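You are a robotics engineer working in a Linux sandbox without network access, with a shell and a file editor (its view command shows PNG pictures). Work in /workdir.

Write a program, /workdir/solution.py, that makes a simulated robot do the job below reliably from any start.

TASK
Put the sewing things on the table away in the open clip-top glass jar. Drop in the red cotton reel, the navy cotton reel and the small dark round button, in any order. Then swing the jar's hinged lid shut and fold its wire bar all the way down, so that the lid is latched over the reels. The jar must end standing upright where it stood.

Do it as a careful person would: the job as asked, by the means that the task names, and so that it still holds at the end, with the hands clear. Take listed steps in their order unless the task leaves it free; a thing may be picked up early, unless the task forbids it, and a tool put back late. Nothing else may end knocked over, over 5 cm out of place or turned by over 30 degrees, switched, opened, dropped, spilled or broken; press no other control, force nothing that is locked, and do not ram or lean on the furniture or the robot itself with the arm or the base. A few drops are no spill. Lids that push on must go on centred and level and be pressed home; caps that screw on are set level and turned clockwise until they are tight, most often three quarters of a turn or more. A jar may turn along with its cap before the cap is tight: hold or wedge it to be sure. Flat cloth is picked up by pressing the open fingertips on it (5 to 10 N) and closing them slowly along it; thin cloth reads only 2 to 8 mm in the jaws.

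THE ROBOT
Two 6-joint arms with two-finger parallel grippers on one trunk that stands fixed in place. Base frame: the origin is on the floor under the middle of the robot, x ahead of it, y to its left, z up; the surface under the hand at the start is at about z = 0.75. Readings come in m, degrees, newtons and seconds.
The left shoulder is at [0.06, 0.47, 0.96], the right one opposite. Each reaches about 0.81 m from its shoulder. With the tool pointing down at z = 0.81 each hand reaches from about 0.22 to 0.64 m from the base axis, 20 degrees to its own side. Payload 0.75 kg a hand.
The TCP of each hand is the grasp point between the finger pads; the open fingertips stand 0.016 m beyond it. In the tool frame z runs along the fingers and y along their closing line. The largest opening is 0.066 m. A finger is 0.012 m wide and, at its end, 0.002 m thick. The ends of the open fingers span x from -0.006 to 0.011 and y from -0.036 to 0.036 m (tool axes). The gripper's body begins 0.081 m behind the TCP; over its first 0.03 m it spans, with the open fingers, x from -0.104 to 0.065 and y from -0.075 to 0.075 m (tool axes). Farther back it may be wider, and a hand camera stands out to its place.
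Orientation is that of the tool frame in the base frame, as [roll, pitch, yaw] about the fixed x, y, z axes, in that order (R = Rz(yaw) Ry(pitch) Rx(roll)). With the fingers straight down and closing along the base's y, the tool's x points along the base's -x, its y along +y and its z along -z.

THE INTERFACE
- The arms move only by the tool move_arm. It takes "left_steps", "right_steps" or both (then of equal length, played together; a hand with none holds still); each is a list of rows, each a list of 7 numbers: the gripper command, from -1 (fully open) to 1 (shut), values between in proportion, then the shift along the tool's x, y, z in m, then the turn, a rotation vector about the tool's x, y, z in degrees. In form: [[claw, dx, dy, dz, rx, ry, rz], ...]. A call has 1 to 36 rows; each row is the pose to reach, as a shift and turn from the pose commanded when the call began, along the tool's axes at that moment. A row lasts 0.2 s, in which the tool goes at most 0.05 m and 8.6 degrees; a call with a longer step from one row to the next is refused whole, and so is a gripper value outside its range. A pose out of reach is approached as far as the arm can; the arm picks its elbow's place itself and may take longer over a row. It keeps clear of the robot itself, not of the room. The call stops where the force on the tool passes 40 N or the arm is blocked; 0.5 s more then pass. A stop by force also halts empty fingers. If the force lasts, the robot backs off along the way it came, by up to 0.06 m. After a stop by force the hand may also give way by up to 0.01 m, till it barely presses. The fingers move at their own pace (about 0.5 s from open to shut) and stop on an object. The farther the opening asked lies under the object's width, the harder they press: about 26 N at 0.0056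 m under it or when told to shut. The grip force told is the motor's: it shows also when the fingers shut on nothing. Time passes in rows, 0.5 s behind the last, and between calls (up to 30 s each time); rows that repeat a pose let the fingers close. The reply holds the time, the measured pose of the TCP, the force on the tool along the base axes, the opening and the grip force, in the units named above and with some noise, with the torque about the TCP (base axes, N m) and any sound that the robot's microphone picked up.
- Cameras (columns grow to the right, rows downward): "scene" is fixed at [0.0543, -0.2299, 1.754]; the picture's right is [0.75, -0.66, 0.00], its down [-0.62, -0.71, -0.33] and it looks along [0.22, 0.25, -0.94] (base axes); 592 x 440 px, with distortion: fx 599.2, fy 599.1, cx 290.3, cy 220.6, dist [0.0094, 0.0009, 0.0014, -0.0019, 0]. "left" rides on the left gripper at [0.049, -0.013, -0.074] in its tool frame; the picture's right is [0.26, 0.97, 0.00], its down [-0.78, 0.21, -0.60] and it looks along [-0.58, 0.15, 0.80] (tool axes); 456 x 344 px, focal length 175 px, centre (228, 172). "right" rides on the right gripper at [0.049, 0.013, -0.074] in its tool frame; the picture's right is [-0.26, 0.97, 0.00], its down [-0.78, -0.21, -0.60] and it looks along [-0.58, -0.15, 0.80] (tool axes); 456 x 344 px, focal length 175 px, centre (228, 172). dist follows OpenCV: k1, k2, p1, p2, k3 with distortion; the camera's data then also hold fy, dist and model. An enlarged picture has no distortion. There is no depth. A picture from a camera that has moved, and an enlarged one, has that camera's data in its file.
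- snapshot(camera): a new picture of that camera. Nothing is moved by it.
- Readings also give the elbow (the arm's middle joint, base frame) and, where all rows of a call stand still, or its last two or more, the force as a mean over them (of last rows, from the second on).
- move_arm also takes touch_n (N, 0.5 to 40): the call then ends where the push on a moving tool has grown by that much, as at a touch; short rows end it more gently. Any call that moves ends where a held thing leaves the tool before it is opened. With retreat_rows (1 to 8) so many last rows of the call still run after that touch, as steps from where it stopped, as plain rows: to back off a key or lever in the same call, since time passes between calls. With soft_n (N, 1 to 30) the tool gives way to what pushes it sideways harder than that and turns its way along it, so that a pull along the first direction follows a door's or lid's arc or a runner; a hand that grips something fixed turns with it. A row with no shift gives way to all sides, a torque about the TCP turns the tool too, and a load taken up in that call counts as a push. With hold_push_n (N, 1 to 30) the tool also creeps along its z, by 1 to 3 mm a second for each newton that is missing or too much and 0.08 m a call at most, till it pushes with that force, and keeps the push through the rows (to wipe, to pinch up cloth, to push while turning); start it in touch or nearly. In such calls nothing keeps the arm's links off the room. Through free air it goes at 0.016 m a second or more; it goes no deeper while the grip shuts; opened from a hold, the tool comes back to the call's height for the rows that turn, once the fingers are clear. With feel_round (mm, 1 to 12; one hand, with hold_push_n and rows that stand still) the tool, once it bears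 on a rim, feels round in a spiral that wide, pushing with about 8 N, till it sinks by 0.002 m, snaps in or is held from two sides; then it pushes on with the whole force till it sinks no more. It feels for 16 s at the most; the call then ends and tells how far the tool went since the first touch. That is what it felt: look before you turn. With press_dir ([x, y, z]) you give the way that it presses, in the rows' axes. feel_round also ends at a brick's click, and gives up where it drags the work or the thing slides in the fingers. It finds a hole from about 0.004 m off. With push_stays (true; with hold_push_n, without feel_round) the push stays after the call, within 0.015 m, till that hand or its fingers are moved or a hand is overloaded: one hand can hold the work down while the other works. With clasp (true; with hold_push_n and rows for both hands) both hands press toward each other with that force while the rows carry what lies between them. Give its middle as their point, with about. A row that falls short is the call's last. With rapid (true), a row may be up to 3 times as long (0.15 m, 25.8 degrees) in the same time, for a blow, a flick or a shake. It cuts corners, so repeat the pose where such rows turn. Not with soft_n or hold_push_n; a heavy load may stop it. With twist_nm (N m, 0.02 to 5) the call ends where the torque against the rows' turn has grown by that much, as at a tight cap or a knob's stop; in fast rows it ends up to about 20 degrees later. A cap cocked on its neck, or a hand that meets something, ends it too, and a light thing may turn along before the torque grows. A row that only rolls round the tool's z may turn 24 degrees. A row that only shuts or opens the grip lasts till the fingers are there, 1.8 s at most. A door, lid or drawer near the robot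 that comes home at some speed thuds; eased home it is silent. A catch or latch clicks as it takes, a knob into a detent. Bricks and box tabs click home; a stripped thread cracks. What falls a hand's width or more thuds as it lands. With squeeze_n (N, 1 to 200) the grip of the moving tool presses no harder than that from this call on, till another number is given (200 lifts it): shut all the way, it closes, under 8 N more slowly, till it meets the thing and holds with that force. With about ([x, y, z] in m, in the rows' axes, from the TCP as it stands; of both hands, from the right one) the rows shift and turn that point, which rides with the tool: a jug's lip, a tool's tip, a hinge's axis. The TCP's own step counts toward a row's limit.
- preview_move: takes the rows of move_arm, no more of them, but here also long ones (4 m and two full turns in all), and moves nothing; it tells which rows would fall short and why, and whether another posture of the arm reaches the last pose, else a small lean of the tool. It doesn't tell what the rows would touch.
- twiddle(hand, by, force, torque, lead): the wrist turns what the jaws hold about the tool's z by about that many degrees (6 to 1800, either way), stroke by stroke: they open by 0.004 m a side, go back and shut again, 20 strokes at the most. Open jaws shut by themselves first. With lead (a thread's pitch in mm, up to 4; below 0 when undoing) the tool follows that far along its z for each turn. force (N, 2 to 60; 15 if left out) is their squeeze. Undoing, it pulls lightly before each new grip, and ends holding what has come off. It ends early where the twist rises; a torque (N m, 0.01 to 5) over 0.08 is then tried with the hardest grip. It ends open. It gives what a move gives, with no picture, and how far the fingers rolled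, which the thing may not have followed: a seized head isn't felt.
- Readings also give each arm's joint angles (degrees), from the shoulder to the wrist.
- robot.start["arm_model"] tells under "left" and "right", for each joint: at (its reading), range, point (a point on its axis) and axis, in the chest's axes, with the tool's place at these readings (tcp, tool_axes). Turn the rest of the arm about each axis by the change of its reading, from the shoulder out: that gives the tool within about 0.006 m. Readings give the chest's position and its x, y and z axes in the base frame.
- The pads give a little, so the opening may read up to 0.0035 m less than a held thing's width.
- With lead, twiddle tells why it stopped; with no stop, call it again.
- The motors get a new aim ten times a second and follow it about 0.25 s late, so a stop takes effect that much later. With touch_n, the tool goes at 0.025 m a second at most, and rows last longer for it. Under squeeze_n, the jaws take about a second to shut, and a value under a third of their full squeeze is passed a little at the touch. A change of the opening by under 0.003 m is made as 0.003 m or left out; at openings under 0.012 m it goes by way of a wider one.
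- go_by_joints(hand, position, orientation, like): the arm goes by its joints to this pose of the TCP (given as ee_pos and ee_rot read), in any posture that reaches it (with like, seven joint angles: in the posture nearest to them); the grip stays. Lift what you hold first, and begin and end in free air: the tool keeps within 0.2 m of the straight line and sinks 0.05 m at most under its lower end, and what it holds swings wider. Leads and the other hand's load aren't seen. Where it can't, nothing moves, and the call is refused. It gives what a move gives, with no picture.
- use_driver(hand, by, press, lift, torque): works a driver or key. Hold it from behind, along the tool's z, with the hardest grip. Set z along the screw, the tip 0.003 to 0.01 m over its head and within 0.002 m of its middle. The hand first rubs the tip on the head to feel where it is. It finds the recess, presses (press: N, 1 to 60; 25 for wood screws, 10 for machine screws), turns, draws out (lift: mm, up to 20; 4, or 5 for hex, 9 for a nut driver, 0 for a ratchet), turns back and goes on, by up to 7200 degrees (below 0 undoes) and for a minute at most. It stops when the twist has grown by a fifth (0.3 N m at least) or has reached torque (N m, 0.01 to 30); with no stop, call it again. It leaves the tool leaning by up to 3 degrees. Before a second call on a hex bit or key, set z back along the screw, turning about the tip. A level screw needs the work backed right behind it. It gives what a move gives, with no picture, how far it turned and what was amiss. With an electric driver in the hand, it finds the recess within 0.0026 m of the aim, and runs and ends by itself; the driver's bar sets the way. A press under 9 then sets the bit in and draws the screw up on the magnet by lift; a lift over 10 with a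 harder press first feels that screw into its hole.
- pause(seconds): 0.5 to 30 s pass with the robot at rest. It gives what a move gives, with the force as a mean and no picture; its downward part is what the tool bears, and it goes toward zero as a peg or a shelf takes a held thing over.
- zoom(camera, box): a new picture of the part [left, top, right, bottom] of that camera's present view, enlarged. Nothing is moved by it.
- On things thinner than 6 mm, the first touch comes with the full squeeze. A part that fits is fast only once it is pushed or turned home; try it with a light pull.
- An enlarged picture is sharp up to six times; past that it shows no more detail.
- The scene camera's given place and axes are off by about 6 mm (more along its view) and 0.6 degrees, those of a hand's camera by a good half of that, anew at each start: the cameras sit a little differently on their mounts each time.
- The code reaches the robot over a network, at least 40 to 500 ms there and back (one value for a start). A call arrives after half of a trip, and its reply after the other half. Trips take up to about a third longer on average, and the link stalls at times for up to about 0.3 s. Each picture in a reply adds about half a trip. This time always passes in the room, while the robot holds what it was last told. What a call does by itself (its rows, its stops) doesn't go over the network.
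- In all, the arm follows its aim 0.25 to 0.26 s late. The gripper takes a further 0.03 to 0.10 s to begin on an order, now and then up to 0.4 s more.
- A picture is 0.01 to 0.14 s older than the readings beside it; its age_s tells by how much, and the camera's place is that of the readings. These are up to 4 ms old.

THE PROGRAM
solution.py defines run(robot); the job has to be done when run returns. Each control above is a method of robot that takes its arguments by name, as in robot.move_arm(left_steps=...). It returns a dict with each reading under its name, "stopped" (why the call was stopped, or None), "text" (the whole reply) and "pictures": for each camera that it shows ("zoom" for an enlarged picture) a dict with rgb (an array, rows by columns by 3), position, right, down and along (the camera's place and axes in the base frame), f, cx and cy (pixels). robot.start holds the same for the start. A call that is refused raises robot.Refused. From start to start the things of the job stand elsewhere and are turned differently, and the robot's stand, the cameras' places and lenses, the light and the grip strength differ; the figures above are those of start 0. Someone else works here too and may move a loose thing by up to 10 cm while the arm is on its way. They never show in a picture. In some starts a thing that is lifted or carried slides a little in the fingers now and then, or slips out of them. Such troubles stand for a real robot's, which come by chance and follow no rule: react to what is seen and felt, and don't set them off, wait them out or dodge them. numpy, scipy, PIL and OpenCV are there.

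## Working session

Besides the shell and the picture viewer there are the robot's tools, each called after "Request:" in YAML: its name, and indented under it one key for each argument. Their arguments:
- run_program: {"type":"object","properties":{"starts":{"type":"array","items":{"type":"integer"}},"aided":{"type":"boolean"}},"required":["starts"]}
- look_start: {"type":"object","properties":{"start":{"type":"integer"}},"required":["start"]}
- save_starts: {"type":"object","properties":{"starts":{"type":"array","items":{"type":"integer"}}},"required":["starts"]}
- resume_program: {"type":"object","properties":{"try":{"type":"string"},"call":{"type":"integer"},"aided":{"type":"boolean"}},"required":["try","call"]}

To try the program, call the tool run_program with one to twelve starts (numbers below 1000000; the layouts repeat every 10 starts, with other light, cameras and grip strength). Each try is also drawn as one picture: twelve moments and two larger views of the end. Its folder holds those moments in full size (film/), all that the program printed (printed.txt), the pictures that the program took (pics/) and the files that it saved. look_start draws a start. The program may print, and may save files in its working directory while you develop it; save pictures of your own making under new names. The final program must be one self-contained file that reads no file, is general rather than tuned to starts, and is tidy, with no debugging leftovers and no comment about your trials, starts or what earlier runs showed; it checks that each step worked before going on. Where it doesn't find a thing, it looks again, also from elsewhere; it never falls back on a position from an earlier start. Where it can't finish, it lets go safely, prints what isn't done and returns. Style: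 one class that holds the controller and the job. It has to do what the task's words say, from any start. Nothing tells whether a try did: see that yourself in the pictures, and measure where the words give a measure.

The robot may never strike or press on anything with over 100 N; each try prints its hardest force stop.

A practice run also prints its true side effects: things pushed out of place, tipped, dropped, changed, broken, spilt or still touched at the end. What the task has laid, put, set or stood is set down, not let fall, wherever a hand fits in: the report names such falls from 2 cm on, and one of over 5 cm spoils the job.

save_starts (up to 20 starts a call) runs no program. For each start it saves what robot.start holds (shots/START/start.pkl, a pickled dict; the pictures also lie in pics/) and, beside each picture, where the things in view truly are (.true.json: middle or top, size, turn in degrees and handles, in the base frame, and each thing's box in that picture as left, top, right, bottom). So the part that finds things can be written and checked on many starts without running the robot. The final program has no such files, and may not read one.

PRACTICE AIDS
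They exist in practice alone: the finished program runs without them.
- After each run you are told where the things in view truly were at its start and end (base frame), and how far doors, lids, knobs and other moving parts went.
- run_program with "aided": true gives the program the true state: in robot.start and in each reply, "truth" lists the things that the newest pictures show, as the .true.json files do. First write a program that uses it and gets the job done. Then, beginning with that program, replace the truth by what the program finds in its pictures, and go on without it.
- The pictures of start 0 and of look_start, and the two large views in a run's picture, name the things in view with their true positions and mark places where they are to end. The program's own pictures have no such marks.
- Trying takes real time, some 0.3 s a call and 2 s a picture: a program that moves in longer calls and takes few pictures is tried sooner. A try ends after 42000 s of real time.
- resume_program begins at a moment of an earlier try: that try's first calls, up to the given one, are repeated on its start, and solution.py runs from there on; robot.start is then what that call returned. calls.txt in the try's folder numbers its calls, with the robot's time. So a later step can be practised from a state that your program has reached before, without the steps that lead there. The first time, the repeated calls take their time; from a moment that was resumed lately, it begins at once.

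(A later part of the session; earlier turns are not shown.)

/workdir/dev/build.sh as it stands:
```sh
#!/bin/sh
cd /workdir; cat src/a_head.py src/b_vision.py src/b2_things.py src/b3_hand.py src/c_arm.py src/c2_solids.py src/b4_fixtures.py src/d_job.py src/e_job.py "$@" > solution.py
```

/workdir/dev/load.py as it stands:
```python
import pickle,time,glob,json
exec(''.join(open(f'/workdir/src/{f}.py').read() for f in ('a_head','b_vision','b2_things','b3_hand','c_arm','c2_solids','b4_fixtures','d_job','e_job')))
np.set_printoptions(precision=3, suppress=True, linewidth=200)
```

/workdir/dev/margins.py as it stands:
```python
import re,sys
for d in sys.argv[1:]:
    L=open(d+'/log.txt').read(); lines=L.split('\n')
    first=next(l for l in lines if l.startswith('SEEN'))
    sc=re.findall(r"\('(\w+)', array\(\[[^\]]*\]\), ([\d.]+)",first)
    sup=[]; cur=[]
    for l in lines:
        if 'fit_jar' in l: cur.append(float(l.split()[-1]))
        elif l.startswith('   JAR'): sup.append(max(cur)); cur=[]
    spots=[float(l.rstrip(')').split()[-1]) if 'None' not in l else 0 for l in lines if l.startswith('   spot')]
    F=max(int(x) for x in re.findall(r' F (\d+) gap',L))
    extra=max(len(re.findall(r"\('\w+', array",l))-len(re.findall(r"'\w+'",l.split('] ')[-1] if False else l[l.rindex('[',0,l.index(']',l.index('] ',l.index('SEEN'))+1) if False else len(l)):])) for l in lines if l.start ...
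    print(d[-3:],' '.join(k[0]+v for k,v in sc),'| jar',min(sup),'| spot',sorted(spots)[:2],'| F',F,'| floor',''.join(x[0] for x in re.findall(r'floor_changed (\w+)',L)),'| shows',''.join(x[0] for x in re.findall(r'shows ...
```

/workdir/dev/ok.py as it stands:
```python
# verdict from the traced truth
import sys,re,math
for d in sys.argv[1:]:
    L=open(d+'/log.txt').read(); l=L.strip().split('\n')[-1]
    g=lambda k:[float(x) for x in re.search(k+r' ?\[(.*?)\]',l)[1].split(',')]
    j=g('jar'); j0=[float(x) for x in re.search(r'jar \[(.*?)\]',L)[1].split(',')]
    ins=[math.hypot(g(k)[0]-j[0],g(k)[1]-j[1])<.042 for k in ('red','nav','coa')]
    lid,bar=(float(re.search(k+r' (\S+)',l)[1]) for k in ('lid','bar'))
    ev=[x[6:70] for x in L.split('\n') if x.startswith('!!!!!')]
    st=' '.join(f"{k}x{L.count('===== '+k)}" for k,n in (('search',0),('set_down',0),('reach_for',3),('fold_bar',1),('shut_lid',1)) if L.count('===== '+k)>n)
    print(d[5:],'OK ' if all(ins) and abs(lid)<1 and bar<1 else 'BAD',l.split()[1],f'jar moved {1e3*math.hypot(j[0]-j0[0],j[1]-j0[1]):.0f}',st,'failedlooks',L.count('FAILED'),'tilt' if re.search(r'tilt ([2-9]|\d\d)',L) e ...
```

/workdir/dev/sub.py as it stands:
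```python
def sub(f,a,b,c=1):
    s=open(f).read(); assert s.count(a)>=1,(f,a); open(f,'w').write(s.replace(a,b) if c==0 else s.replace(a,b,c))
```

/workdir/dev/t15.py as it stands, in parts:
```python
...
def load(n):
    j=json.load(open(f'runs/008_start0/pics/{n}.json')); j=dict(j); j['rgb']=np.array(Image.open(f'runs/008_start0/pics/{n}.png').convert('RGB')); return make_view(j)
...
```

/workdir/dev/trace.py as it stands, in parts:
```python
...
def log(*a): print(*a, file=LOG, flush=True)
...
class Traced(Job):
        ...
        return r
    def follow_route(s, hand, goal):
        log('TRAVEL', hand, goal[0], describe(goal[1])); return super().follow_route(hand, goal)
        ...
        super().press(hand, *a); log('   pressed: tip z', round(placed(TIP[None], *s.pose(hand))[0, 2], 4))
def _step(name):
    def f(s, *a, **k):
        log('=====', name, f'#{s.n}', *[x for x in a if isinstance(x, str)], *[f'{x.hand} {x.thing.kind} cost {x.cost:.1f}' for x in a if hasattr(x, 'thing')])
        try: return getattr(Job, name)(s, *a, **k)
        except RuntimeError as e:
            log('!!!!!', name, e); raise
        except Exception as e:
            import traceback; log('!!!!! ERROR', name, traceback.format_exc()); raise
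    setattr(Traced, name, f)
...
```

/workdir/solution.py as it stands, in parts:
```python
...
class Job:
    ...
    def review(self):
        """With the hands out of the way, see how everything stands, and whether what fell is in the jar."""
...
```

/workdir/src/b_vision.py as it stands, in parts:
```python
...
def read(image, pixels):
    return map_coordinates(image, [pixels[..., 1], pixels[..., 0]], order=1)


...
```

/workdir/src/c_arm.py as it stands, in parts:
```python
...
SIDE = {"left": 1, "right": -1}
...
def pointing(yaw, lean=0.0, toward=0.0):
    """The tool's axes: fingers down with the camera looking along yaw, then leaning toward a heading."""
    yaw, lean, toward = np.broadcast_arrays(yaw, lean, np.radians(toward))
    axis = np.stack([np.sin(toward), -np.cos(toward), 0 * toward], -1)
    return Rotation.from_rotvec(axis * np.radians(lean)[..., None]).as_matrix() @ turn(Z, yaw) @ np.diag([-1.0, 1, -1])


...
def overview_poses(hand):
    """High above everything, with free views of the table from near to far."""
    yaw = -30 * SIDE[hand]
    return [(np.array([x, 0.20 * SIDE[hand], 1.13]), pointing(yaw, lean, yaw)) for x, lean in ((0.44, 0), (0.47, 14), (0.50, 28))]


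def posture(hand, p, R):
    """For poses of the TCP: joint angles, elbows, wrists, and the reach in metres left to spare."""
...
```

```bash
cd /workdir && cat > dev/t62.py <<'EOF'
exec(open('/workdir/dev/load.py').read())
for z in (1.13,1.12,1.11):
  for y in (0.20,0.23):
    for x,lean in ((0.44,0),(0.41,0),(0.40,0),(0.39,0),(0.42,3),(0.42,4),(0.47,14),(0.45,14),(0.50,28)):
        p=np.array([x,y,z]); R=pointing(-30,lean,-30)
        q,_,_,s=posture('left',p,R)
        print(z,y,x,lean,q.round(0),round(s,3))
EOF
python dev/t62.py; for d in runs/029_start10[0-9] runs/030*; do grep -m8 -E "^#.* mv " $d/log.txt | sed -E 's/.*mv ([lr])[0-9]+ (\[[^]]*\]).* F ([0-9]+).*/\1\3/' | tr '\n' ' '; echo; done
```

```text
1.13 0.2 0.44 0 [-35.  30.  33.  -0. 118.  -5.] 0.011
1.13 0.2 0.41 0 [-38.  21.  47.  -0. 112.  -8.] 0.029
1.13 0.2 0.4 0 [-38.  19.  51.  -0. 111.  -8.] 0.035
1.13 0.2 0.39 0 [-39.  17.  54.  -0. 109.  -9.] 0.041
1.13 0.2 0.42 3 [-37.  20.  48.   0. 108.  -7.] 0.031
1.13 0.2 0.42 4 [-37.  19.  50.   1. 107.  -7.] 0.034
1.13 0.2 0.47 14 [-34.  21.  49.   1.  96.  -4.] 0.033
1.13 0.2 0.45 14 [-35.  16.  56.   1.  94.  -5.] 0.045
1.13 0.2 0.5 28 [-32.  14.  62.   1.  76.  -2.] 0.059
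1.13 0.23 0.44 0 [-32.  23.  43.  -0. 113.  -2.] 0.024
1.13 0.23 0.41 0 [-34.  16.  55.  -0. 109.  -4.] 0.043
1.13 0.23 0.4 0 [-35.  14.  58.  -0. 108.  -5.] 0.049
1.13 0.23 0.39 0 [-36.  12.  60.  -0. 107.  -6.] 0.055
1.13 0.23 0.42 3 [-34.  16.  55.   0. 106.  -4.] 0.045
1.13 0.23 0.42 4 [-34.  15.  57.   0. 104.  -4.] 0.047
1.13 0.23 0.47 14 [-30.  16.  56.   0.  94.  -0.] 0.045
1.13 0.23 0.45 14 [-32.  12.  62.   0.  92.  -2.] 0.058
1.13 0.23 0.5 28 [-28.  11.  67.  -1.  74.   2.] 0.071
1.12 0.2 0.44 0 [-35.  28.  38.  -0. 114.  -5.] 0.017
1.12 0.2 0.41 0 [-38.  20.  51.  -0. 109.  -8.] 0.036
1.12 0.2 0.4 0 [-38.  18.  54.  -0. 108.  -8.] 0.042
1.12 0.2 0.39 0 [-39.  16.  57.  -0. 107.  -9.] 0.048
1.12 0.2 0.42 3 [-37.  19.  52.   0. 106.  -7.] 0.038
1.12 0.2 0.42 4 [-37.  18.  53.   1. 104.  -7.] 0.041
1.12 0.2 0.47 14 [-34.  20.  53.   1.  94.  -4.] 0.039
1.12 0.2 0.45 14 [-35.  15.  59.   1.  92.  -5.] 0.052
1.12 0.2 0.5 28 [-32.  14.  65.   1.  73.  -2.] 0.066
1.12 0.23 0.44 0 [-32.  22.  47.  -0. 110.  -2.] 0.03
1.12 0.23 0.41 0 [-34.  15.  58.  -0. 107.  -4.] 0.049
1.12 0.23 0.4 0 [-35.  13.  61.  -0. 106.  -5.] 0.056
1.12 0.23 0.39 0 [-36.  12.  63.  -0. 105.  -6.] 0.062
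1.12 0.23 0.42 3 [-34.  15.  59.   0. 103.  -4.] 0.051
1.12 0.23 0.42 4 [-34.  14.  60.   0. 102.  -4.] 0.054
1.12 0.23 0.47 14 [-30.  16.  59.   0.  92.  -0.] 0.051
1.12 0.23 0.45 14 [-32.  12.  65.   0.  90.  -2.] 0.064
1.12 0.23 0.5 28 [-28.  10.  70.  -1.  72.   2.] 0.077
1.11 0.2 0.44 0 [-35.  26.  43.  -0. 111.  -5.] 0.023
1.11 0.2 0.41 0 [-38.  19.  54.  -0. 107.  -8.] 0.042
1.11 0.2 0.4 0 [-38.  17.  57.  -0. 106.  -8.] 0.048
1.11 0.2 0.39 0 [-39.  15.  60.  -0. 105.  -9.] 0.054
1.11 0.2 0.42 3 [-37.  19.  55.   0. 103.  -7.] 0.044
1.11 0.2 0.42 4 [-37.  18.  57.   1. 102.  -7.] 0.047
1.11 0.2 0.47 14 [-34.  19.  56.   1.  91.  -4.] 0.045
1.11 0.2 0.45 14 [-35.  15.  62.   1.  89.  -5.] 0.058
1.11 0.2 0.5 28 [-32.  13.  68.   1.  71.  -2.] 0.072
1.11 0.23 0.44 0 [-32.  21.  51.  -0. 108.  -2.] 0.036
1.11 0.23 0.41 0 [-34.  15.  61.  -0. 104.  -4.] 0.056
1.11 0.23 0.4 0 [-35.  13.  64.  -0. 104.  -5.] 0.062
1.11 0.23 0.39 0 [-36.  11.  66.  -0. 103.  -6.] 0.068
1.11 0.23 0.42 3 [-34.  14.  62.   0. 101.  -4.] 0.058
1.11 0.23 0.42 4 [-34.  13.  63.   0. 100.  -4.] 0.06
1.11 0.23 0.47 14 [-30.  15.  62.   0.  89.  -0.] 0.058
1.11 0.23 0.45 14 [-32.  11.  67.   0.  88.  -2.] 0.071
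1.11 0.23 0.5 28 [-28.  10.  72.  -1.  70.   2.] 0.084
l14 r16 l33 l31 l25 l14 r35 r34 
l12 r10 l27 l25 l21 l11 r30 r27 
l6 r13 l29 l29 l14 l12 r31 r30 
l7 r14 l32 l31 l27 l13 r34 r34 
l14 r12 l32 l30 l26 l14 r30 r29 
l12 r13 l33 l31 l28 l13 r33 r28 
l15 r14 l34 l30 l26 l14 r31 r28 
l13 r13 l26 l29 l25 l12 r35 r32 
l10 r11 l33 l31 l28 l15 r33 r33 
l7 r13 l31 l33 l27 l13 r33 r36 
l14 r15 l33 l32 l27 l14 r35 r36 
l9 r8 l15 l29 l24 l12 r28 r18 
l12 r13 l30 l27 l23 l12 r29 r28 
l10 r12 l31 l31 l27 l13 r34 r30 
l7 r14 l31 l30 l25 l12 r23 r31 
l14 r13 l32 l34 l27 l13 r32 r31 
l15 r14 l35 l33 l27 l14 r32 r30 
l15 r15 l30 l29 l24 l11 l12 r34 
l14 r12 l33 l31 l26 l15 r33 r29 
l12 r9 l31 l29 l25 l11 l7 r35 
```

```bash
cd /workdir && cat src/b4_fixtures.py src/c2_solids.py; head -40 runs/030_start110/log.txt | cut -c1-220
```

```text
# ---------------------------------------------------------------- finding what else stands on the table

def at_level(views, z):
    """The views levelled so that what lies at that height falls on the same pixels in all."""
    tops = [close_up(view, np.array([0.55, 0.0, z]), 0.43) for view in views]
    return [changed(top, rgb=top.rgb[:850, :850], seen=top.seen[:850, :850]) for top in tops]


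def best_round(tops, radius, z, colour):
    """The middle of the circle of that radius, height and colour on which the views agree best, or None."""
    score = sum(np.maximum(round_edges(edge_field(top, 2.5), 1000 * radius), 0)
                * disc_mean(colour(top.rgb) * top.seen, 900 * radius) for top in tops)
    return next((on_level(tops[0], pixel, z) for pixel in peaks(score, 9, 1, 0.4)), None)


def find_mill(views):
    """The coffee mill's solids, by the brass bowl on its square box. Its drawer's knob is opposite the crank."""
    tops = at_level(views, TABLE + 0.153)
    bowl = best_round(tops, 0.054, TABLE + 0.153, lambda rgb: tint(rgb, 0.77, 0.29, (0.09, 0.09)) * (roughness(rgb, 5) > 2))
    if bowl is None:
        return []
    foot = bowl * [1, 1, 0]
    square = stretches(closed(0.070 * np.sqrt(2) * circle(4, 45)) + (TABLE + 0.096) * Z, 20)
    turns = lattice(*foot[:, None], np.arange(0, 90, 1.5))
    yaw = turns[sum(jar_support(top, edge_field(top, 2.0), turns, square) for top in tops).argmax(), 3]
    spokes = circle(72)
    arm = foot + (TABLE + 0.175) * Z + spokes[:, None] * np.linspace(0.01, 0.06, 15)[:, None]
    steel = (read(tint(top.rgb, 0.98, 0.92, (0.08, 0.12)), project(top, arm)).mean(1) ** 2 for top in tops)
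    crank = spokes[sum(steel).argmax()]
    drawer = min(circle(4, yaw), key=crank.dot)
    return [box([-0.076, -0.076, TABLE], [0.076, 0.076, TABLE + 0.098], foot, turn(Z, yaw)),
            cylinder(foot + TABLE * Z, foot + (TABLE + 0.155) * Z, 0.056),
            cylinder(*(foot + (TABLE + 0.175) * Z + np.outer([0, 0.075], crank)), 0.016),
            cylinder(*(foot + 0.075 * crank + np.outer([TABLE + 0.17, TABLE + 0.218], Z)), 0.018),
            cylinder(*(foot + (TABLE + 0.042) * Z + np.outer([0.07, 0.102], drawer)), 0.016)]


def find_dish(views):
    """The wooden dish of walnuts, as a solid."""
    rim = best_round(at_level(views, TABLE + 0.036), 0.074, TABLE + 0.036, lambda rgb: tint(rgb, 0.69, 0.41, (0.07, 0.07)))
    return [] if rim is None else [cylinder([rim[0], rim[1], TABLE], rim + 0.003 * Z, 0.077)]


def find_green_things(views):
    """The sponge and its like, as low boxes."""
    tops = at_level(views, TABLE + 0.032)
    votes = sum(top.seen * np.where(top.rgb[..., 1] > 1.15 * top.rgb[..., 0] + 3, 3, -2) for top in tops)
    green = cv2.morphologyEx((votes > 0).astype(np.uint8), cv2.MORPH_OPEN, np.ones((9, 9)))
    solids = []
    for contour in cv2.findContours(green, cv2.RETR_EXTERNAL, cv2.CHAIN_APPROX_SIMPLE)[0]:
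        corners = on_level(tops[0], cv2.boxPoints(cv2.minAreaRect(contour)), TABLE + 0.032)
        length, width = np.linalg.norm(corners[[1, 3]] - corners[0], axis=1) / 2 + 0.004
        if min(length, width) > 0.015:
            axes = turn(Z, heading(corners[1] - corners[0]))
            solids.append(box([-length, -width, -0.032], [length, width, 0.002], corners.mean(0), axes))
    return solids


# ---------------------------------------------------------------- solids

def box(low, high, origin=np.zeros(3), axes=np.eye(3)):
    """A solid box between two corners, which are given in the frame of that origin and axes."""
    low, high = np.array(low, float), np.array(high, float)
    return SimpleNamespace(centre=origin + axes @ (low + high) / 2, axes=axes, half=(high - low) / 2, wall=None)


def cylinder(foot, top, radius, bore=0.0):
    """A solid cylinder, or with a bore a tube."""
    foot, top = np.array(foot, float), np.array(top, float)
    axes = Rotation.align_vectors([top - foot], [Z])[0].as_matrix()
    wall = (radius + bore) / 2 if bore else 0.0
    half = np.array([radius - wall, np.linalg.norm(top - foot) / 2])
    return SimpleNamespace(centre=(foot + top) / 2, axes=axes, half=half, wall=wall)


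def distance(solids, points):
    """From each point to the nearest of the solids; below zero inside one."""
    flat = np.asarray(points, np.float32).reshape(-1, 3)
    nearest = np.full(len(flat), 1.0, np.float32)
    for solid in solids:
        q = solid.axes.T.astype(np.float32) @ (flat - solid.centre.astype(np.float32)).T
        if solid.wall is not None:
            q = np.array([np.hypot(q[0], q[1]) - np.float32(solid.wall), q[2]])
        out = abs(q) - solid.half[:, None].astype(np.float32)
        nearest = np.minimum(nearest, np.sqrt((np.maximum(out, 0) ** 2).sum(0)) + np.minimum(out.max(0), 0))
    return nearest.reshape(np.shape(points)[:-1])


def sight_room(solids, eye, places):
    """How far from the solids the line of sight to each place passes."""
    lines = places[..., None, :] + unit(eye - places)[..., None, :] * np.arange(0, 0.24, 0.012)[:, None]
    return distance(solids, lines).min(-1)


STAND = box([-0.4, -0.8, 0.0], [0.182, 0.8, 0.838])         # the beam that carries both arms
TABLE_TOP = box([-1, -2, 0.0], [2, 2, TABLE])

# The gripper behind its fingers, in the tool's frame: rail, motor, camera housing with its bracket, hand camera, wrist.
GRIPPER_BODY = [([-0.024, -0.076, -0.110], [0.028, 0.076, -0.077]), ([-0.040, -0.030, -0.145], [0.022, 0.030, -0.086]),
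                ([-0.112, -0.023, -0.140], [-0.058, 0.023, -0.094]), ([-0.060, -0.015, -0.138], [-0.040, 0.015, -0.112]),
                ([0.028, -0.024, -0.094], [0.066, 0.024, -0.070]), ([-0.040, -0.036, -0.220], [0.024, 0.036, -0.145])]
# Sections of a finger, from its tip back: z, least and most x, least and most y beyond half the opening.
FINGER = np.array([[0.016, -0.0022, 0.0078, 0.0, 0.002], [-0.020, -0.016, 0.017, 0.003, 0.017],
                   [-0.040, -0.023, 0.024, 0.005, 0.026], [-0.055, -0.026, 0.031, 0.006, 0.028],
                   [-0.076, -0.020, 0.022, 0.006, 0.028]])


def body_points():
    """Points all over the gripper's body, in the tool's frame."""
    points = []
    for low, high in GRIPPER_BODY:
        grid = lattice(*(np.linspace(a, b, 2 + int((b - a) / 0.022)) for a, b in zip(low, high)))
        points.append(grid[(np.isclose(grid, low) | np.isclose(grid, high)).any(1)])
    return np.vstack(points)


def finger_points(gap):
    """Points all over both fingers at this opening, in the tool's frame."""
    points = []
    for z in np.arange(0.016, -0.07, -0.006):
        x0, x1, y0, y1 = (np.interp(-z, -FINGER[:, 0], column) for column in FINGER.T[1:])
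        ys = gap / 2 + np.array([y0, y1])
        points.append(lattice([x0, (x0 + x1) / 2, x1], np.r_[ys, -ys], [z]))
    return np.vstack(points)


BODY_POINTS = body_points()


def placed(points, p, R):
    """Points of the tool's frame in the base frame, for each of the poses."""
    return p[..., None, :] + points @ np.swapaxes(R, -1, -2)


def thing_solid(thing):
    return cylinder(thing.place - thing.axis * thing.height / 2, thing.place + thing.axis * thing.height / 2, thing.radius)


def grasp_place(thing, R):
    """Where the TCP is when the fingertips reach a little past a thing's middle, or down to the table."""
    tip = thing.place + 0.007 * R[..., 2]
    lowest = tip[..., 2] - 0.005 * abs(R[..., 2, 0])
    return tip - R @ TIP + np.multiply.outer(np.maximum(TABLE - lowest, 0), Z)


def opening_for(thing):
    return 2 * thing.radius + 0.02


def jar_solids(jar, lid, bar):
    """The jar with its lid and bar at these angles; None leaves that part out."""
    solids = [cylinder(*from_jar(jar, [TABLE * Z, RIM * Z]), JAR_RADIUS, MOUTH_RADIUS)]
    if lid is not None:
        solids.append(cylinder(*from_jar(jar, on_lid([[JAR_RADIUS, 0, 0], [JAR_RADIUS, 0, LID_THICKNESS]], lid)), JAR_RADIUS))
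        solids.append(cylinder(*from_jar(jar, on_lid([[0, 0, 0.008], [0.104, 0, 0.008]], lid)), 0.008))
    if bar is not None:
        solids.append(box([0, -0.012, -0.002], [BAR_LENGTH + 0.002, 0.012, 0.002],
                          from_jar(jar, BAR_PIVOT), turn(Z, jar[3]) @ turn(Y, 90 - bar)))
    return solids


   mount [ 6.2 -6.2 -6.3] 0.61
   mount [ 0.1 -2.  -2.2] 0.66
===== survey #0
#1 t3 mv l1 [0.3  0.45 1.1 ] err [1.1 0.9 3.1] 0.7 F 14 gap 0.066 lid 115.0 bar 110.0 jar [0.277,-0.022,0.82] -229.0 tilt 0 red[0.404,0.036,0.767]/0 nav[0.412,-0.271,0.767]/0 coa[0.356,-0.221,0.752]/0 spo[0.43,0.25,0.766
   mount [ 6.1 -5.9 -5.6] 0.6
#3 t5 mv r1 [ 0.3  -0.45  1.1 ] err [-1.   1.   1.7] 0.7 F 15 gap 0.066  
   mount [ 0.2 -2.  -1.9] 0.77
   fit_jar [  0.2789  -0.0083  -0.0764 128.7627] d [  4.1  21.9 -66.5  -1.4] support 0.36
   fit_jar [  0.2748  -0.0312  -0.0069 130.8827] d [-0.  -1.   3.   0.7] support 0.56
   JAR (array([  0.2748,  -0.0312,  -0.0069, 130.8827]), 115.0, np.float64(110.0))
TRAVEL left [0.44 0.2  1.13] [lean 0 to 0 yaw -30]
#15 t14 mv l18 [0.44 0.2  1.13] err [-1.4 -0.6  0.4] 0.3 F 33 gap 0.066  
   mount [ 5.8 -5.9 -5.1] 0.62
#16 LOOK left  change [-5.4 -9.3 -1.2] 2.2 errors [-0.4  0.1  0.1 -1.6  0.3  0.5  0.  -3.  -0. ] matches [262, 188, 154] 
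TRAVEL left [0.47 0.2  1.13] [lean 14 to -30 yaw -30]
#17 t18 mv l6 [0.47 0.2  1.13] err [ 0.2 -1.4 -0.1] 0.6 F 32 gap 0.066  
   mount [ 5.9 -5.9 -5.1] 0.59
#18 LOOK left  change [ 0.4  0.3 -0.8] 0.3 errors [-0.2  0.1  0.1 -1.4  0.3  0.8 -0.8 -4.9 -0.3] matches [308, 203, 162] 
TRAVEL left [0.5  0.2  1.13] [lean 28 to -30 yaw -30]
#19 t22 mv l6 [0.5  0.2  1.13] err [-0.3  0.2  1.2] 0.1 F 27 gap 0.066  
   mount [ 5.6 -5.8 -4.4] 0.57
#20 LOOK left  change [-0.4  0.8 -0. ] 0.2 errors [ 0.1  0.1  0.3 -1.3  0.2  1.  -2.4 -6.6 -0.3] matches [268, 165, 150] 
TRAVEL left [0.3  0.45 1.1 ] [lean 0 to 0 yaw -45]
#21 t26 mv l11 [0.3  0.45 1.1 ] err [1.5 0.  1.8] 1.8 F 14 gap 0.066  
TRAVEL right [ 0.44 -0.2   1.13] [lean 0 to 0 yaw 30]
#23 t31 mv r19 [ 0.44 -0.2   1.13] err [ 0.9  0.8 -0.1] 0.5 F 35 gap 0.066  
   mount [-0.  -1.9 -1.3] 0.73
#24 LOOK right  change [-2.6 -8.8  0.6] 2.1 errors [-0.3 -0.1 -0.  -0.9 -0.3  1.1 -6.4 -4.9 -0.6] matches [334, 342, 291] 
TRAVEL right [ 0.47 -0.2   1.13] [lean 14 to 30 yaw 30]
#25 t35 mv r5 [ 0.47 -0.2   1.13] err [0.3 1.1 0.7] 0.5 F 36 gap 0.066  
   mount [-0.2 -1.8 -0.6] 0.66
#26 LOOK right  change [-0.9 -0.2  0.4] 0.2 errors [-0.2 -0.2  0.  -0.8 -0.4  1.2 -6.2 -6.6 -0.4] matches [379, 354, 293] 
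TRAVEL right [ 0.5  -0.2   1.13] [lean 28 to 30 yaw 30]
#27 t39 mv r6 [ 0.5  -0.2   1.13] err [-0.7 -1.4 -1. ] 0.2 F 28 gap 0.066  
   mount [-0.2 -1.8 -0.6] 0.65
#28 LOOK right  change [-0.6  0.  -0.1] 0.2 errors [ 0.  -0.2  0.2 -0.7 -0.4  1.3 -5.4 -8.3 -0.2] matches [249, 212, 180] 
===== review #28
TRAVEL right [ 0.3  -0.45  1.1 ] [lean 0 to 0 yaw 45]
#29 t48 mv r11 [ 0.3  -0.45  1.1 ] err [-2.5  0.4  4. ] 1.8 F 15 gap 0.066  
   fit_jar [  0.2763  -0.0338   0.     126.1253] d [-1.9 -7.3  0.  -4.8] support 0.30
```

```bash
cd /workdir && sed -n 38,50p runs/030_start110/log.txt | cut -c1-220; cat src/b_vision.py | sed -n 95,233p
```

```text
TRAVEL right [ 0.3  -0.45  1.1 ] [lean 0 to 0 yaw 45]
#29 t48 mv r11 [ 0.3  -0.45  1.1 ] err [-2.5  0.4  4. ] 1.8 F 15 gap 0.066  
   fit_jar [  0.2763  -0.0338   0.     126.1253] d [-1.9 -7.3  0.  -4.8] support 0.30
   fit_jar [  0.2783  -0.0264   0.     130.8716] d [ 0.1  0.   0.  -0. ] support 0.57
   JAR (array([  0.2783,  -0.0264,   0.    , 130.8716]), 115.0, np.float64(110.0))
SEEN [('reel', array([0.4045, 0.0313]), 0.79), ('reel', array([ 0.4132, -0.2746]), 0.77), ('button', array([ 0.3574, -0.226 ]), 0.73)] 8 ['reel', 'reel', 'button'] 
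===== reach_for #34 right button cost 2.7
TRAVEL right [ 0.3588 -0.2236  0.846 ] [lean 0 to 0 yaw 60]
#35 t59 mv r11 [ 0.3588 -0.2236  0.846 ] err [-5.9 -4.7 -4.9] 1.2 F 7 gap 0.066  
#36 t60 mv r1 [ 0.3588 -0.2236  0.846 ] err [-1.1  1.3 -1.9] 0.3 F 13 gap 0.066  
#37 LOOK right  change [-0.2 -2.1  0.7] 0.2 errors [ 0.4 -0.3  0.5 -0.9 -0.7  1.6  0.2 -3.8  1. ] matches [382, 303, 285] 
   spot button (array([ 0.3569, -0.2255,  0.7525]), array([-0.5,  0.5,  0. ]), 0.63)
#38 grip right 0.044 -> 0.044 0.0  
def stretches(corners, pieces):
    """A line through these corners, cut up: the starts and the ends of its pieces."""
    corners = np.asarray(corners, float)
    at = np.arange((len(corners) - 1) * pieces + 1) / pieces
    points = np.stack([np.interp(at, np.arange(len(corners)), c) for c in corners.T], -1)
    return np.array([points[:-1], points[1:]])


def closed(corners):
    return np.r_[corners, corners[:1]]


def tint(rgb, green, blue, spread):
    """How near each pixel's shares of green and blue, against red, are to these: 0 to 1."""
    f = rgb.astype(np.float32) + 1
    return np.exp(-0.5 * (((f[..., 1] / f[..., 0] - green) / spread[0]) ** 2 + ((f[..., 2] / f[..., 0] - blue) / spread[1]) ** 2))


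def roughness(rgb, size):
    """How much the colour varies round each pixel."""
    values = lab(rgb)
    mean = cv2.blur(values, (size, size))
    return np.sqrt(np.maximum(cv2.blur(values * values, (size, size)) - mean * mean, 0).sum(2))


# ---------------------------------------------------------------- finding the jar

def bar_outline(angle):
    return stretches(on_bar([[0, -0.011, 0], [BAR_LENGTH, -0.009, 0], [BAR_LENGTH, 0.009, 0], [0, 0.011, 0]], angle), 10)


def lid_top_outline(angle):
    """The top of the lid, and the wire across it."""
    return np.concatenate([stretches(on_lid(closed(RING_RADIUS * circle(20)) + [JAR_RADIUS, 0, 0.009], angle), 3),
                           stretches(on_lid([[0, 0, LID_THICKNESS], [2 * JAR_RADIUS, 0, LID_THICKNESS]], angle), 40)], 1)


def lid_outline(angle):
    """The lid's seal and, once it leans over the jar, its top."""
    seal = stretches(on_lid(closed(LID_RADIUS * circle(20)) + [JAR_RADIUS, 0, 0.001], angle), 3)
    return np.concatenate([seal, lid_top_outline(angle)], 1) if angle < 80 else seal


def jar_outline(lid, bar):
    """The edges that show from above: the lid's, a raised bar's, and the neck ring where the lid leaves it bare."""
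    parts = [lid_outline(lid)]
    if bar:
        parts.append(bar_outline(bar))
    if lid > 25:
        parts.append(stretches(closed(RING_RADIUS * circle(14, 90)) + RING_LEVEL * Z, 5))
    return np.concatenate(parts, 1)


def jar_support(view, field, jars, outline):
    """How well the picture's edges follow an outline, for each of these places of the jar."""
    return edge_support(view, field, from_jar(jars, outline[0]), from_jar(jars, outline[1])).mean(-1)


def find_jar(top, lid, bar):
    """Search a levelled view for the jar, by its round top first: its likeliest place, or None."""
    field = edge_field(top, 1.0)
    level = RING_LEVEL if lid > 60 else RIM + 0.012
    rings = round_edges(field, 0.99 * RING_RADIUS * top.f / (top.p[2] - level))
    seal = tint(top.rgb, 0.40, 0.15, (0.10, 0.12)) * (roughness(top.rgb, 7) < 7) * (lid > 60)
    outline = jar_outline(lid, bar)
    face = on_lid(np.vstack([r * circle(12) for r in (0.012, 0.024, 0.036)]) + JAR_RADIUS * X, lid)

    def score(jars):
        return jar_support(top, field, jars, outline) + 0.3 * read(seal, project(top, from_jar(jars, face))).mean(-1)

    found = []
    for pixel in peaks(rings, 9, 12, 0.03):
        x, y, _ = on_level(top, pixel, level)
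        jars = lattice([x], [y], [0.0], np.arange(0, 360, 2))
        found.append(climb(score, jars[score(jars).argmax()], [0.001, 0.001, 0.005, 1.5]))
    return max(found, key=lambda f: f[1], default=[None])[0]


def fit_jar(view, fields, guess, outline, rise):
    """The jar's place near a guess that agrees best with a close view, and the agreement.

    rise is the likely error of its height.
    """
    near = guess + lattice(*[np.arange(-0.012, 0.0121, 0.002)] * 2, [0.0], np.arange(-9, 10, 3))
    jar = near[jar_support(view, fields[0], near, outline).argmax()] * [1, 1, rise > 0, 1]
    for field, step in zip(fields, (0.0015, 0.0006)):
        jar, support = climb(lambda j: jar_support(view, field, j, outline) - 0.002 * (j[2] / (rise + 1e-9)) ** 2,
                             jar, [step, step, step * (rise > 0), 1.0])
    return jar, support


def fit_jar_state(view, guess, lid, bar, rise):
    """The jar's place and the angles of its lid and bar, which were last known as given; None if it isn't there.

    The bar is taken to be either raised or down.
    """
    scale = view.f / np.linalg.norm(from_jar(guess, RIM * Z) - view.p)
    fields = [edge_field(view, max(0.7, blur * scale), 8.0) for blur in (0.0015, 0.0006)]

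    def best_lid(jar):
        return max(np.linspace(0, LID_OPEN, 47), key=lambda angle: (
            jar_support(view, fields[1], jar, lid_outline(angle)) + 0.05 * (abs(angle - lid) < 3)))

    @cache
    def fit(angle):
        return fit_jar(view, fields, guess, jar_outline(angle, bar), rise)

    angles = {lid, 0.0, LID_OPEN}
    angles |= {best_lid(jar) for jar in [guess] + [fit(angle)[0] for angle in angles]}
    opened = max(angles, key=lambda angle: fit(angle)[1] + 0.03 * (angle == lid))
    jar, support = fit(opened)
    if support < 0.3:
        return None
    raised = max(jar_support(view, fields[1], jar, bar_outline(angle)) for angle in np.linspace(55, BAR_OPEN, 12))
    return jar, opened * (opened > 8), BAR_OPEN * (raised > (0.2 if bar else 0.35))


def shows_jar(view, jar, lid, bar):
    """Does a hand's view show the jar, or its lid from behind, where it is thought to be?"""
    near = jar + lattice(*[np.arange(-0.004, 0.0041, 0.002)] * 2, [0.0], [0.0])
    field = edge_field(view, 1.5, 8.0)
    for outline, least in ((jar_outline(lid, bar), 0.17), (lid_top_outline(lid), 0.22)):
        starts, ends = (from_jar(near, points) for points in outline)
        bare = read(view.seen.astype(np.float32), project(view, starts)) > 0.9
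        if ((edge_support(view, field, starts, ends) * bare).sum(1) > least * np.maximum(bare.sum(1), 30)).any():
            return True
    return False


def floor_changed(jar, before, after):
    """Do two scene views show something new on the jar's floor?"""
    floor = from_jar(jar, (TABLE + 0.015) * Z)
    a, b = (cv2.GaussianBlur(close_up(view, floor, 0.06).rgb.astype(np.float32) + 10, (0, 0), 1.5) for view in (before, after))
    ratio = np.log(b / a)
    change = abs(ratio - np.median(ratio, (0, 1))).max(2)
    rows, columns = np.indices(change.shape) - 60
    return ((change > 0.2) & (np.hypot(rows, columns) < 45)).sum() > 60
```

```bash
cd /workdir && python dev/margins.py runs/029* runs/030*; python dev/ok.py runs/029* runs/030*
```

```text
100 b0.7 r0.66 r0.62 | jar 0.54 | spot [0.59, 0.62] | F 35 | floor TTT | shows TTTTT | clicks 1 
101 r0.81 r0.8 b0.53 | jar 0.54 | spot [0, 0.45] | F 30 | floor TTT | shows TTTTT | clicks 1 
102 r0.83 r0.79 b0.79 | jar 0.56 | spot [0.48, 0.64] | F 31 | floor TTT | shows TTTTT | clicks 1 
103 r0.79 r0.79 b0.66 | jar 0.6 | spot [0.47, 0.49] | F 34 | floor TTT | shows TTTTT | clicks 1 
104 r0.81 r0.69 b0.64 | jar 0.47 | spot [0.33, 0.45] | F 35 | floor TTT | shows TTTTT | clicks 1 
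105 r0.82 r0.73 b0.62 | jar 0.49 | spot [0.49, 0.57] | F 33 | floor TTT | shows TTTTT | clicks 1 
106 r0.8 b0.75 r0.71 | jar 0.53 | spot [0.54, 0.56] | F 34 | floor TTT | shows TTTTT | clicks 1 
107 r0.8 r0.77 b0.76 | jar 0.54 | spot [0.49, 0.55] | F 35 | floor TTT | shows TTTTT | clicks 1 
108 r0.76 b0.73 r0.7 | jar 0.52 | spot [0.56, 0.57] | F 33 | floor TTT | shows TTTTT | clicks 1 
109 r0.71 r0.67 b0.62 | jar 0.42 | spot [0.49, 0.51] | F 36 | floor TTT | shows TTTTT | clicks 1 
110 r0.79 r0.77 b0.73 | jar 0.56 | spot [0.63, 0.63] | F 36 | floor TTT | shows TTTTT | clicks 1 
111 r0.78 r0.77 b0.53 | jar 0.56 | spot [0.44, 0.47] | F 29 | floor TTT | shows TTTTT | clicks 1 
112 r0.78 b0.77 r0.74 | jar 0.54 | spot [0, 0.53] | F 30 | floor TTT | shows TTTTT | clicks 1 
113 r0.74 r0.69 b0.32 | jar 0.57 | spot [0, 0.41] | F 34 | floor TTT | shows TTTTT | clicks 1 
114 r0.8 r0.66 b0.59 | jar 0.51 | spot [0.4, 0.56] | F 31 | floor TTT | shows TTTTT | clicks 1 
115 r0.72 r0.7 b0.57 | jar 0.56 | spot [0.52, 0.58] | F 34 | floor TTT | shows TTTTTT | clicks 1 hold
116 b0.78 r0.77 r0.69 | jar 0.54 | spot [0.49, 0.56] | F 35 | floor TTT | shows TTTTT | clicks 1 
117 b0.81 r0.65 r0.63 | jar 0.51 | spot [0.43, 0.48] | F 36 | floor TTT | shows TTTTT | clicks 1 
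118 r0.79 r0.71 b0.67 | jar 0.54 | spot [0.57, 0.58] | F 33 | floor TTT | shows TTTTT | clicks 1 
119 r0.74 b0.7 r0.69 | jar 0.44 | spot [0.54, 0.59] | F 35 | floor TTT | shows TTTTT | clicks 1 
029_start100 OK  227 jar moved 0  failedlooks 0  []
029_start101 OK  243 jar moved 0 searchx1 reach_forx4 failedlooks 0  ["reach_for the reel isn't where it was seen"]
029_start102 OK  229 jar moved 0  failedlooks 0  []
029_start103 OK  229 jar moved 0  failedlooks 0  []
029_start104 OK  238 jar moved 0  failedlooks 0  []
029_start105 OK  230 jar moved 0  failedlooks 1  []
029_start106 OK  225 jar moved 0  failedlooks 0  []
029_start107 OK  271 jar moved 1 set_downx1 reach_forx4 failedlooks 0  []
029_start108 OK  226 jar moved 1  failedlooks 1  []
029_start109 OK  233 jar moved 1  failedlooks 0  []
030_start110 OK  231 jar moved 0  failedlooks 0  []
030_start111 OK  228 jar moved 0  failedlooks 0  []
030_start112 OK  242 jar moved 0 reach_forx4 failedlooks 0  ["reach_for the reel isn't where it was seen"]
030_start113 OK  250 jar moved 1 reach_forx4 failedlooks 0  ["reach_for the reel isn't where it was seen"]
030_start114 OK  230 jar moved 1  failedlooks 0  []
030_start115 OK  245 jar moved 1  failedlooks 1  []
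030_start116 OK  228 jar moved 0  failedlooks 0  []
030_start117 OK  272 jar moved 2 set_downx1 reach_forx4 failedlooks 0  []
030_start118 OK  228 jar moved 1  failedlooks 1  []
030_start119 OK  227 jar moved 1  failedlooks 0  []
```

```bash
cd /workdir && python - <<'EOF'
import sys; sys.path.insert(0,'dev')
from sub import sub
sub('src/c_arm.py','(np.array([x, 0.20 * SIDE[hand], 1.13]), pointing(yaw, lean, yaw)) for x, lean in ((0.44, 0), (0.47, 14), (0.50, 28))','(np.array([x, 0.23 * SIDE[hand], 1.12]), pointing(yaw, lean, yaw)) for x, lean in ((0.41, 0), (0.45, 14), (0.50, 28))')
EOF
grep -n "0.23 \* SIDE" src/c_arm.py
python - <<'EOF'
import re
s=open('/workdir/dev/trace.py').read()
if 'FIXTURES' not in s:
    s=s.replace("    def follow_route(s, hand, goal):","    def review(s):\n        pass\n    def follow_route(s, hand, goal):") if False else s
    s=s.replace("def _step(name):","""_fm, _fd, _fg = find_mill, find_dish, find_green_things
def _fx(name, f):
    def g(views):
        r = f(views); log('FIXTURES', name, [x.centre.round(3) for x in r[:4]], [(n[:8], t.get('centre')) for n, t in JOB.truth.items() if any(w in n for w in {'mill': ['mill'], 'dish': ['dish', 'bowl'], 'green': ['sponge']}[name])]); return r
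    return g
find_mill, find_dish, find_green_things = _fx('mill', _fm), _fx('dish', _fd), _fx('green', _fg)
def _step(name):""")
    open('/workdir/dev/trace.py','w').write(s)
EOF
dev/build.sh dev/trace.py; python -c "import ast;ast.parse(open('solution.py').read())"
```

```text
40:    return [(np.array([x, 0.23 * SIDE[hand], 1.12]), pointing(yaw, lean, yaw)) for x, lean in ((0.41, 0), (0.45, 14), (0.50, 28))]
```

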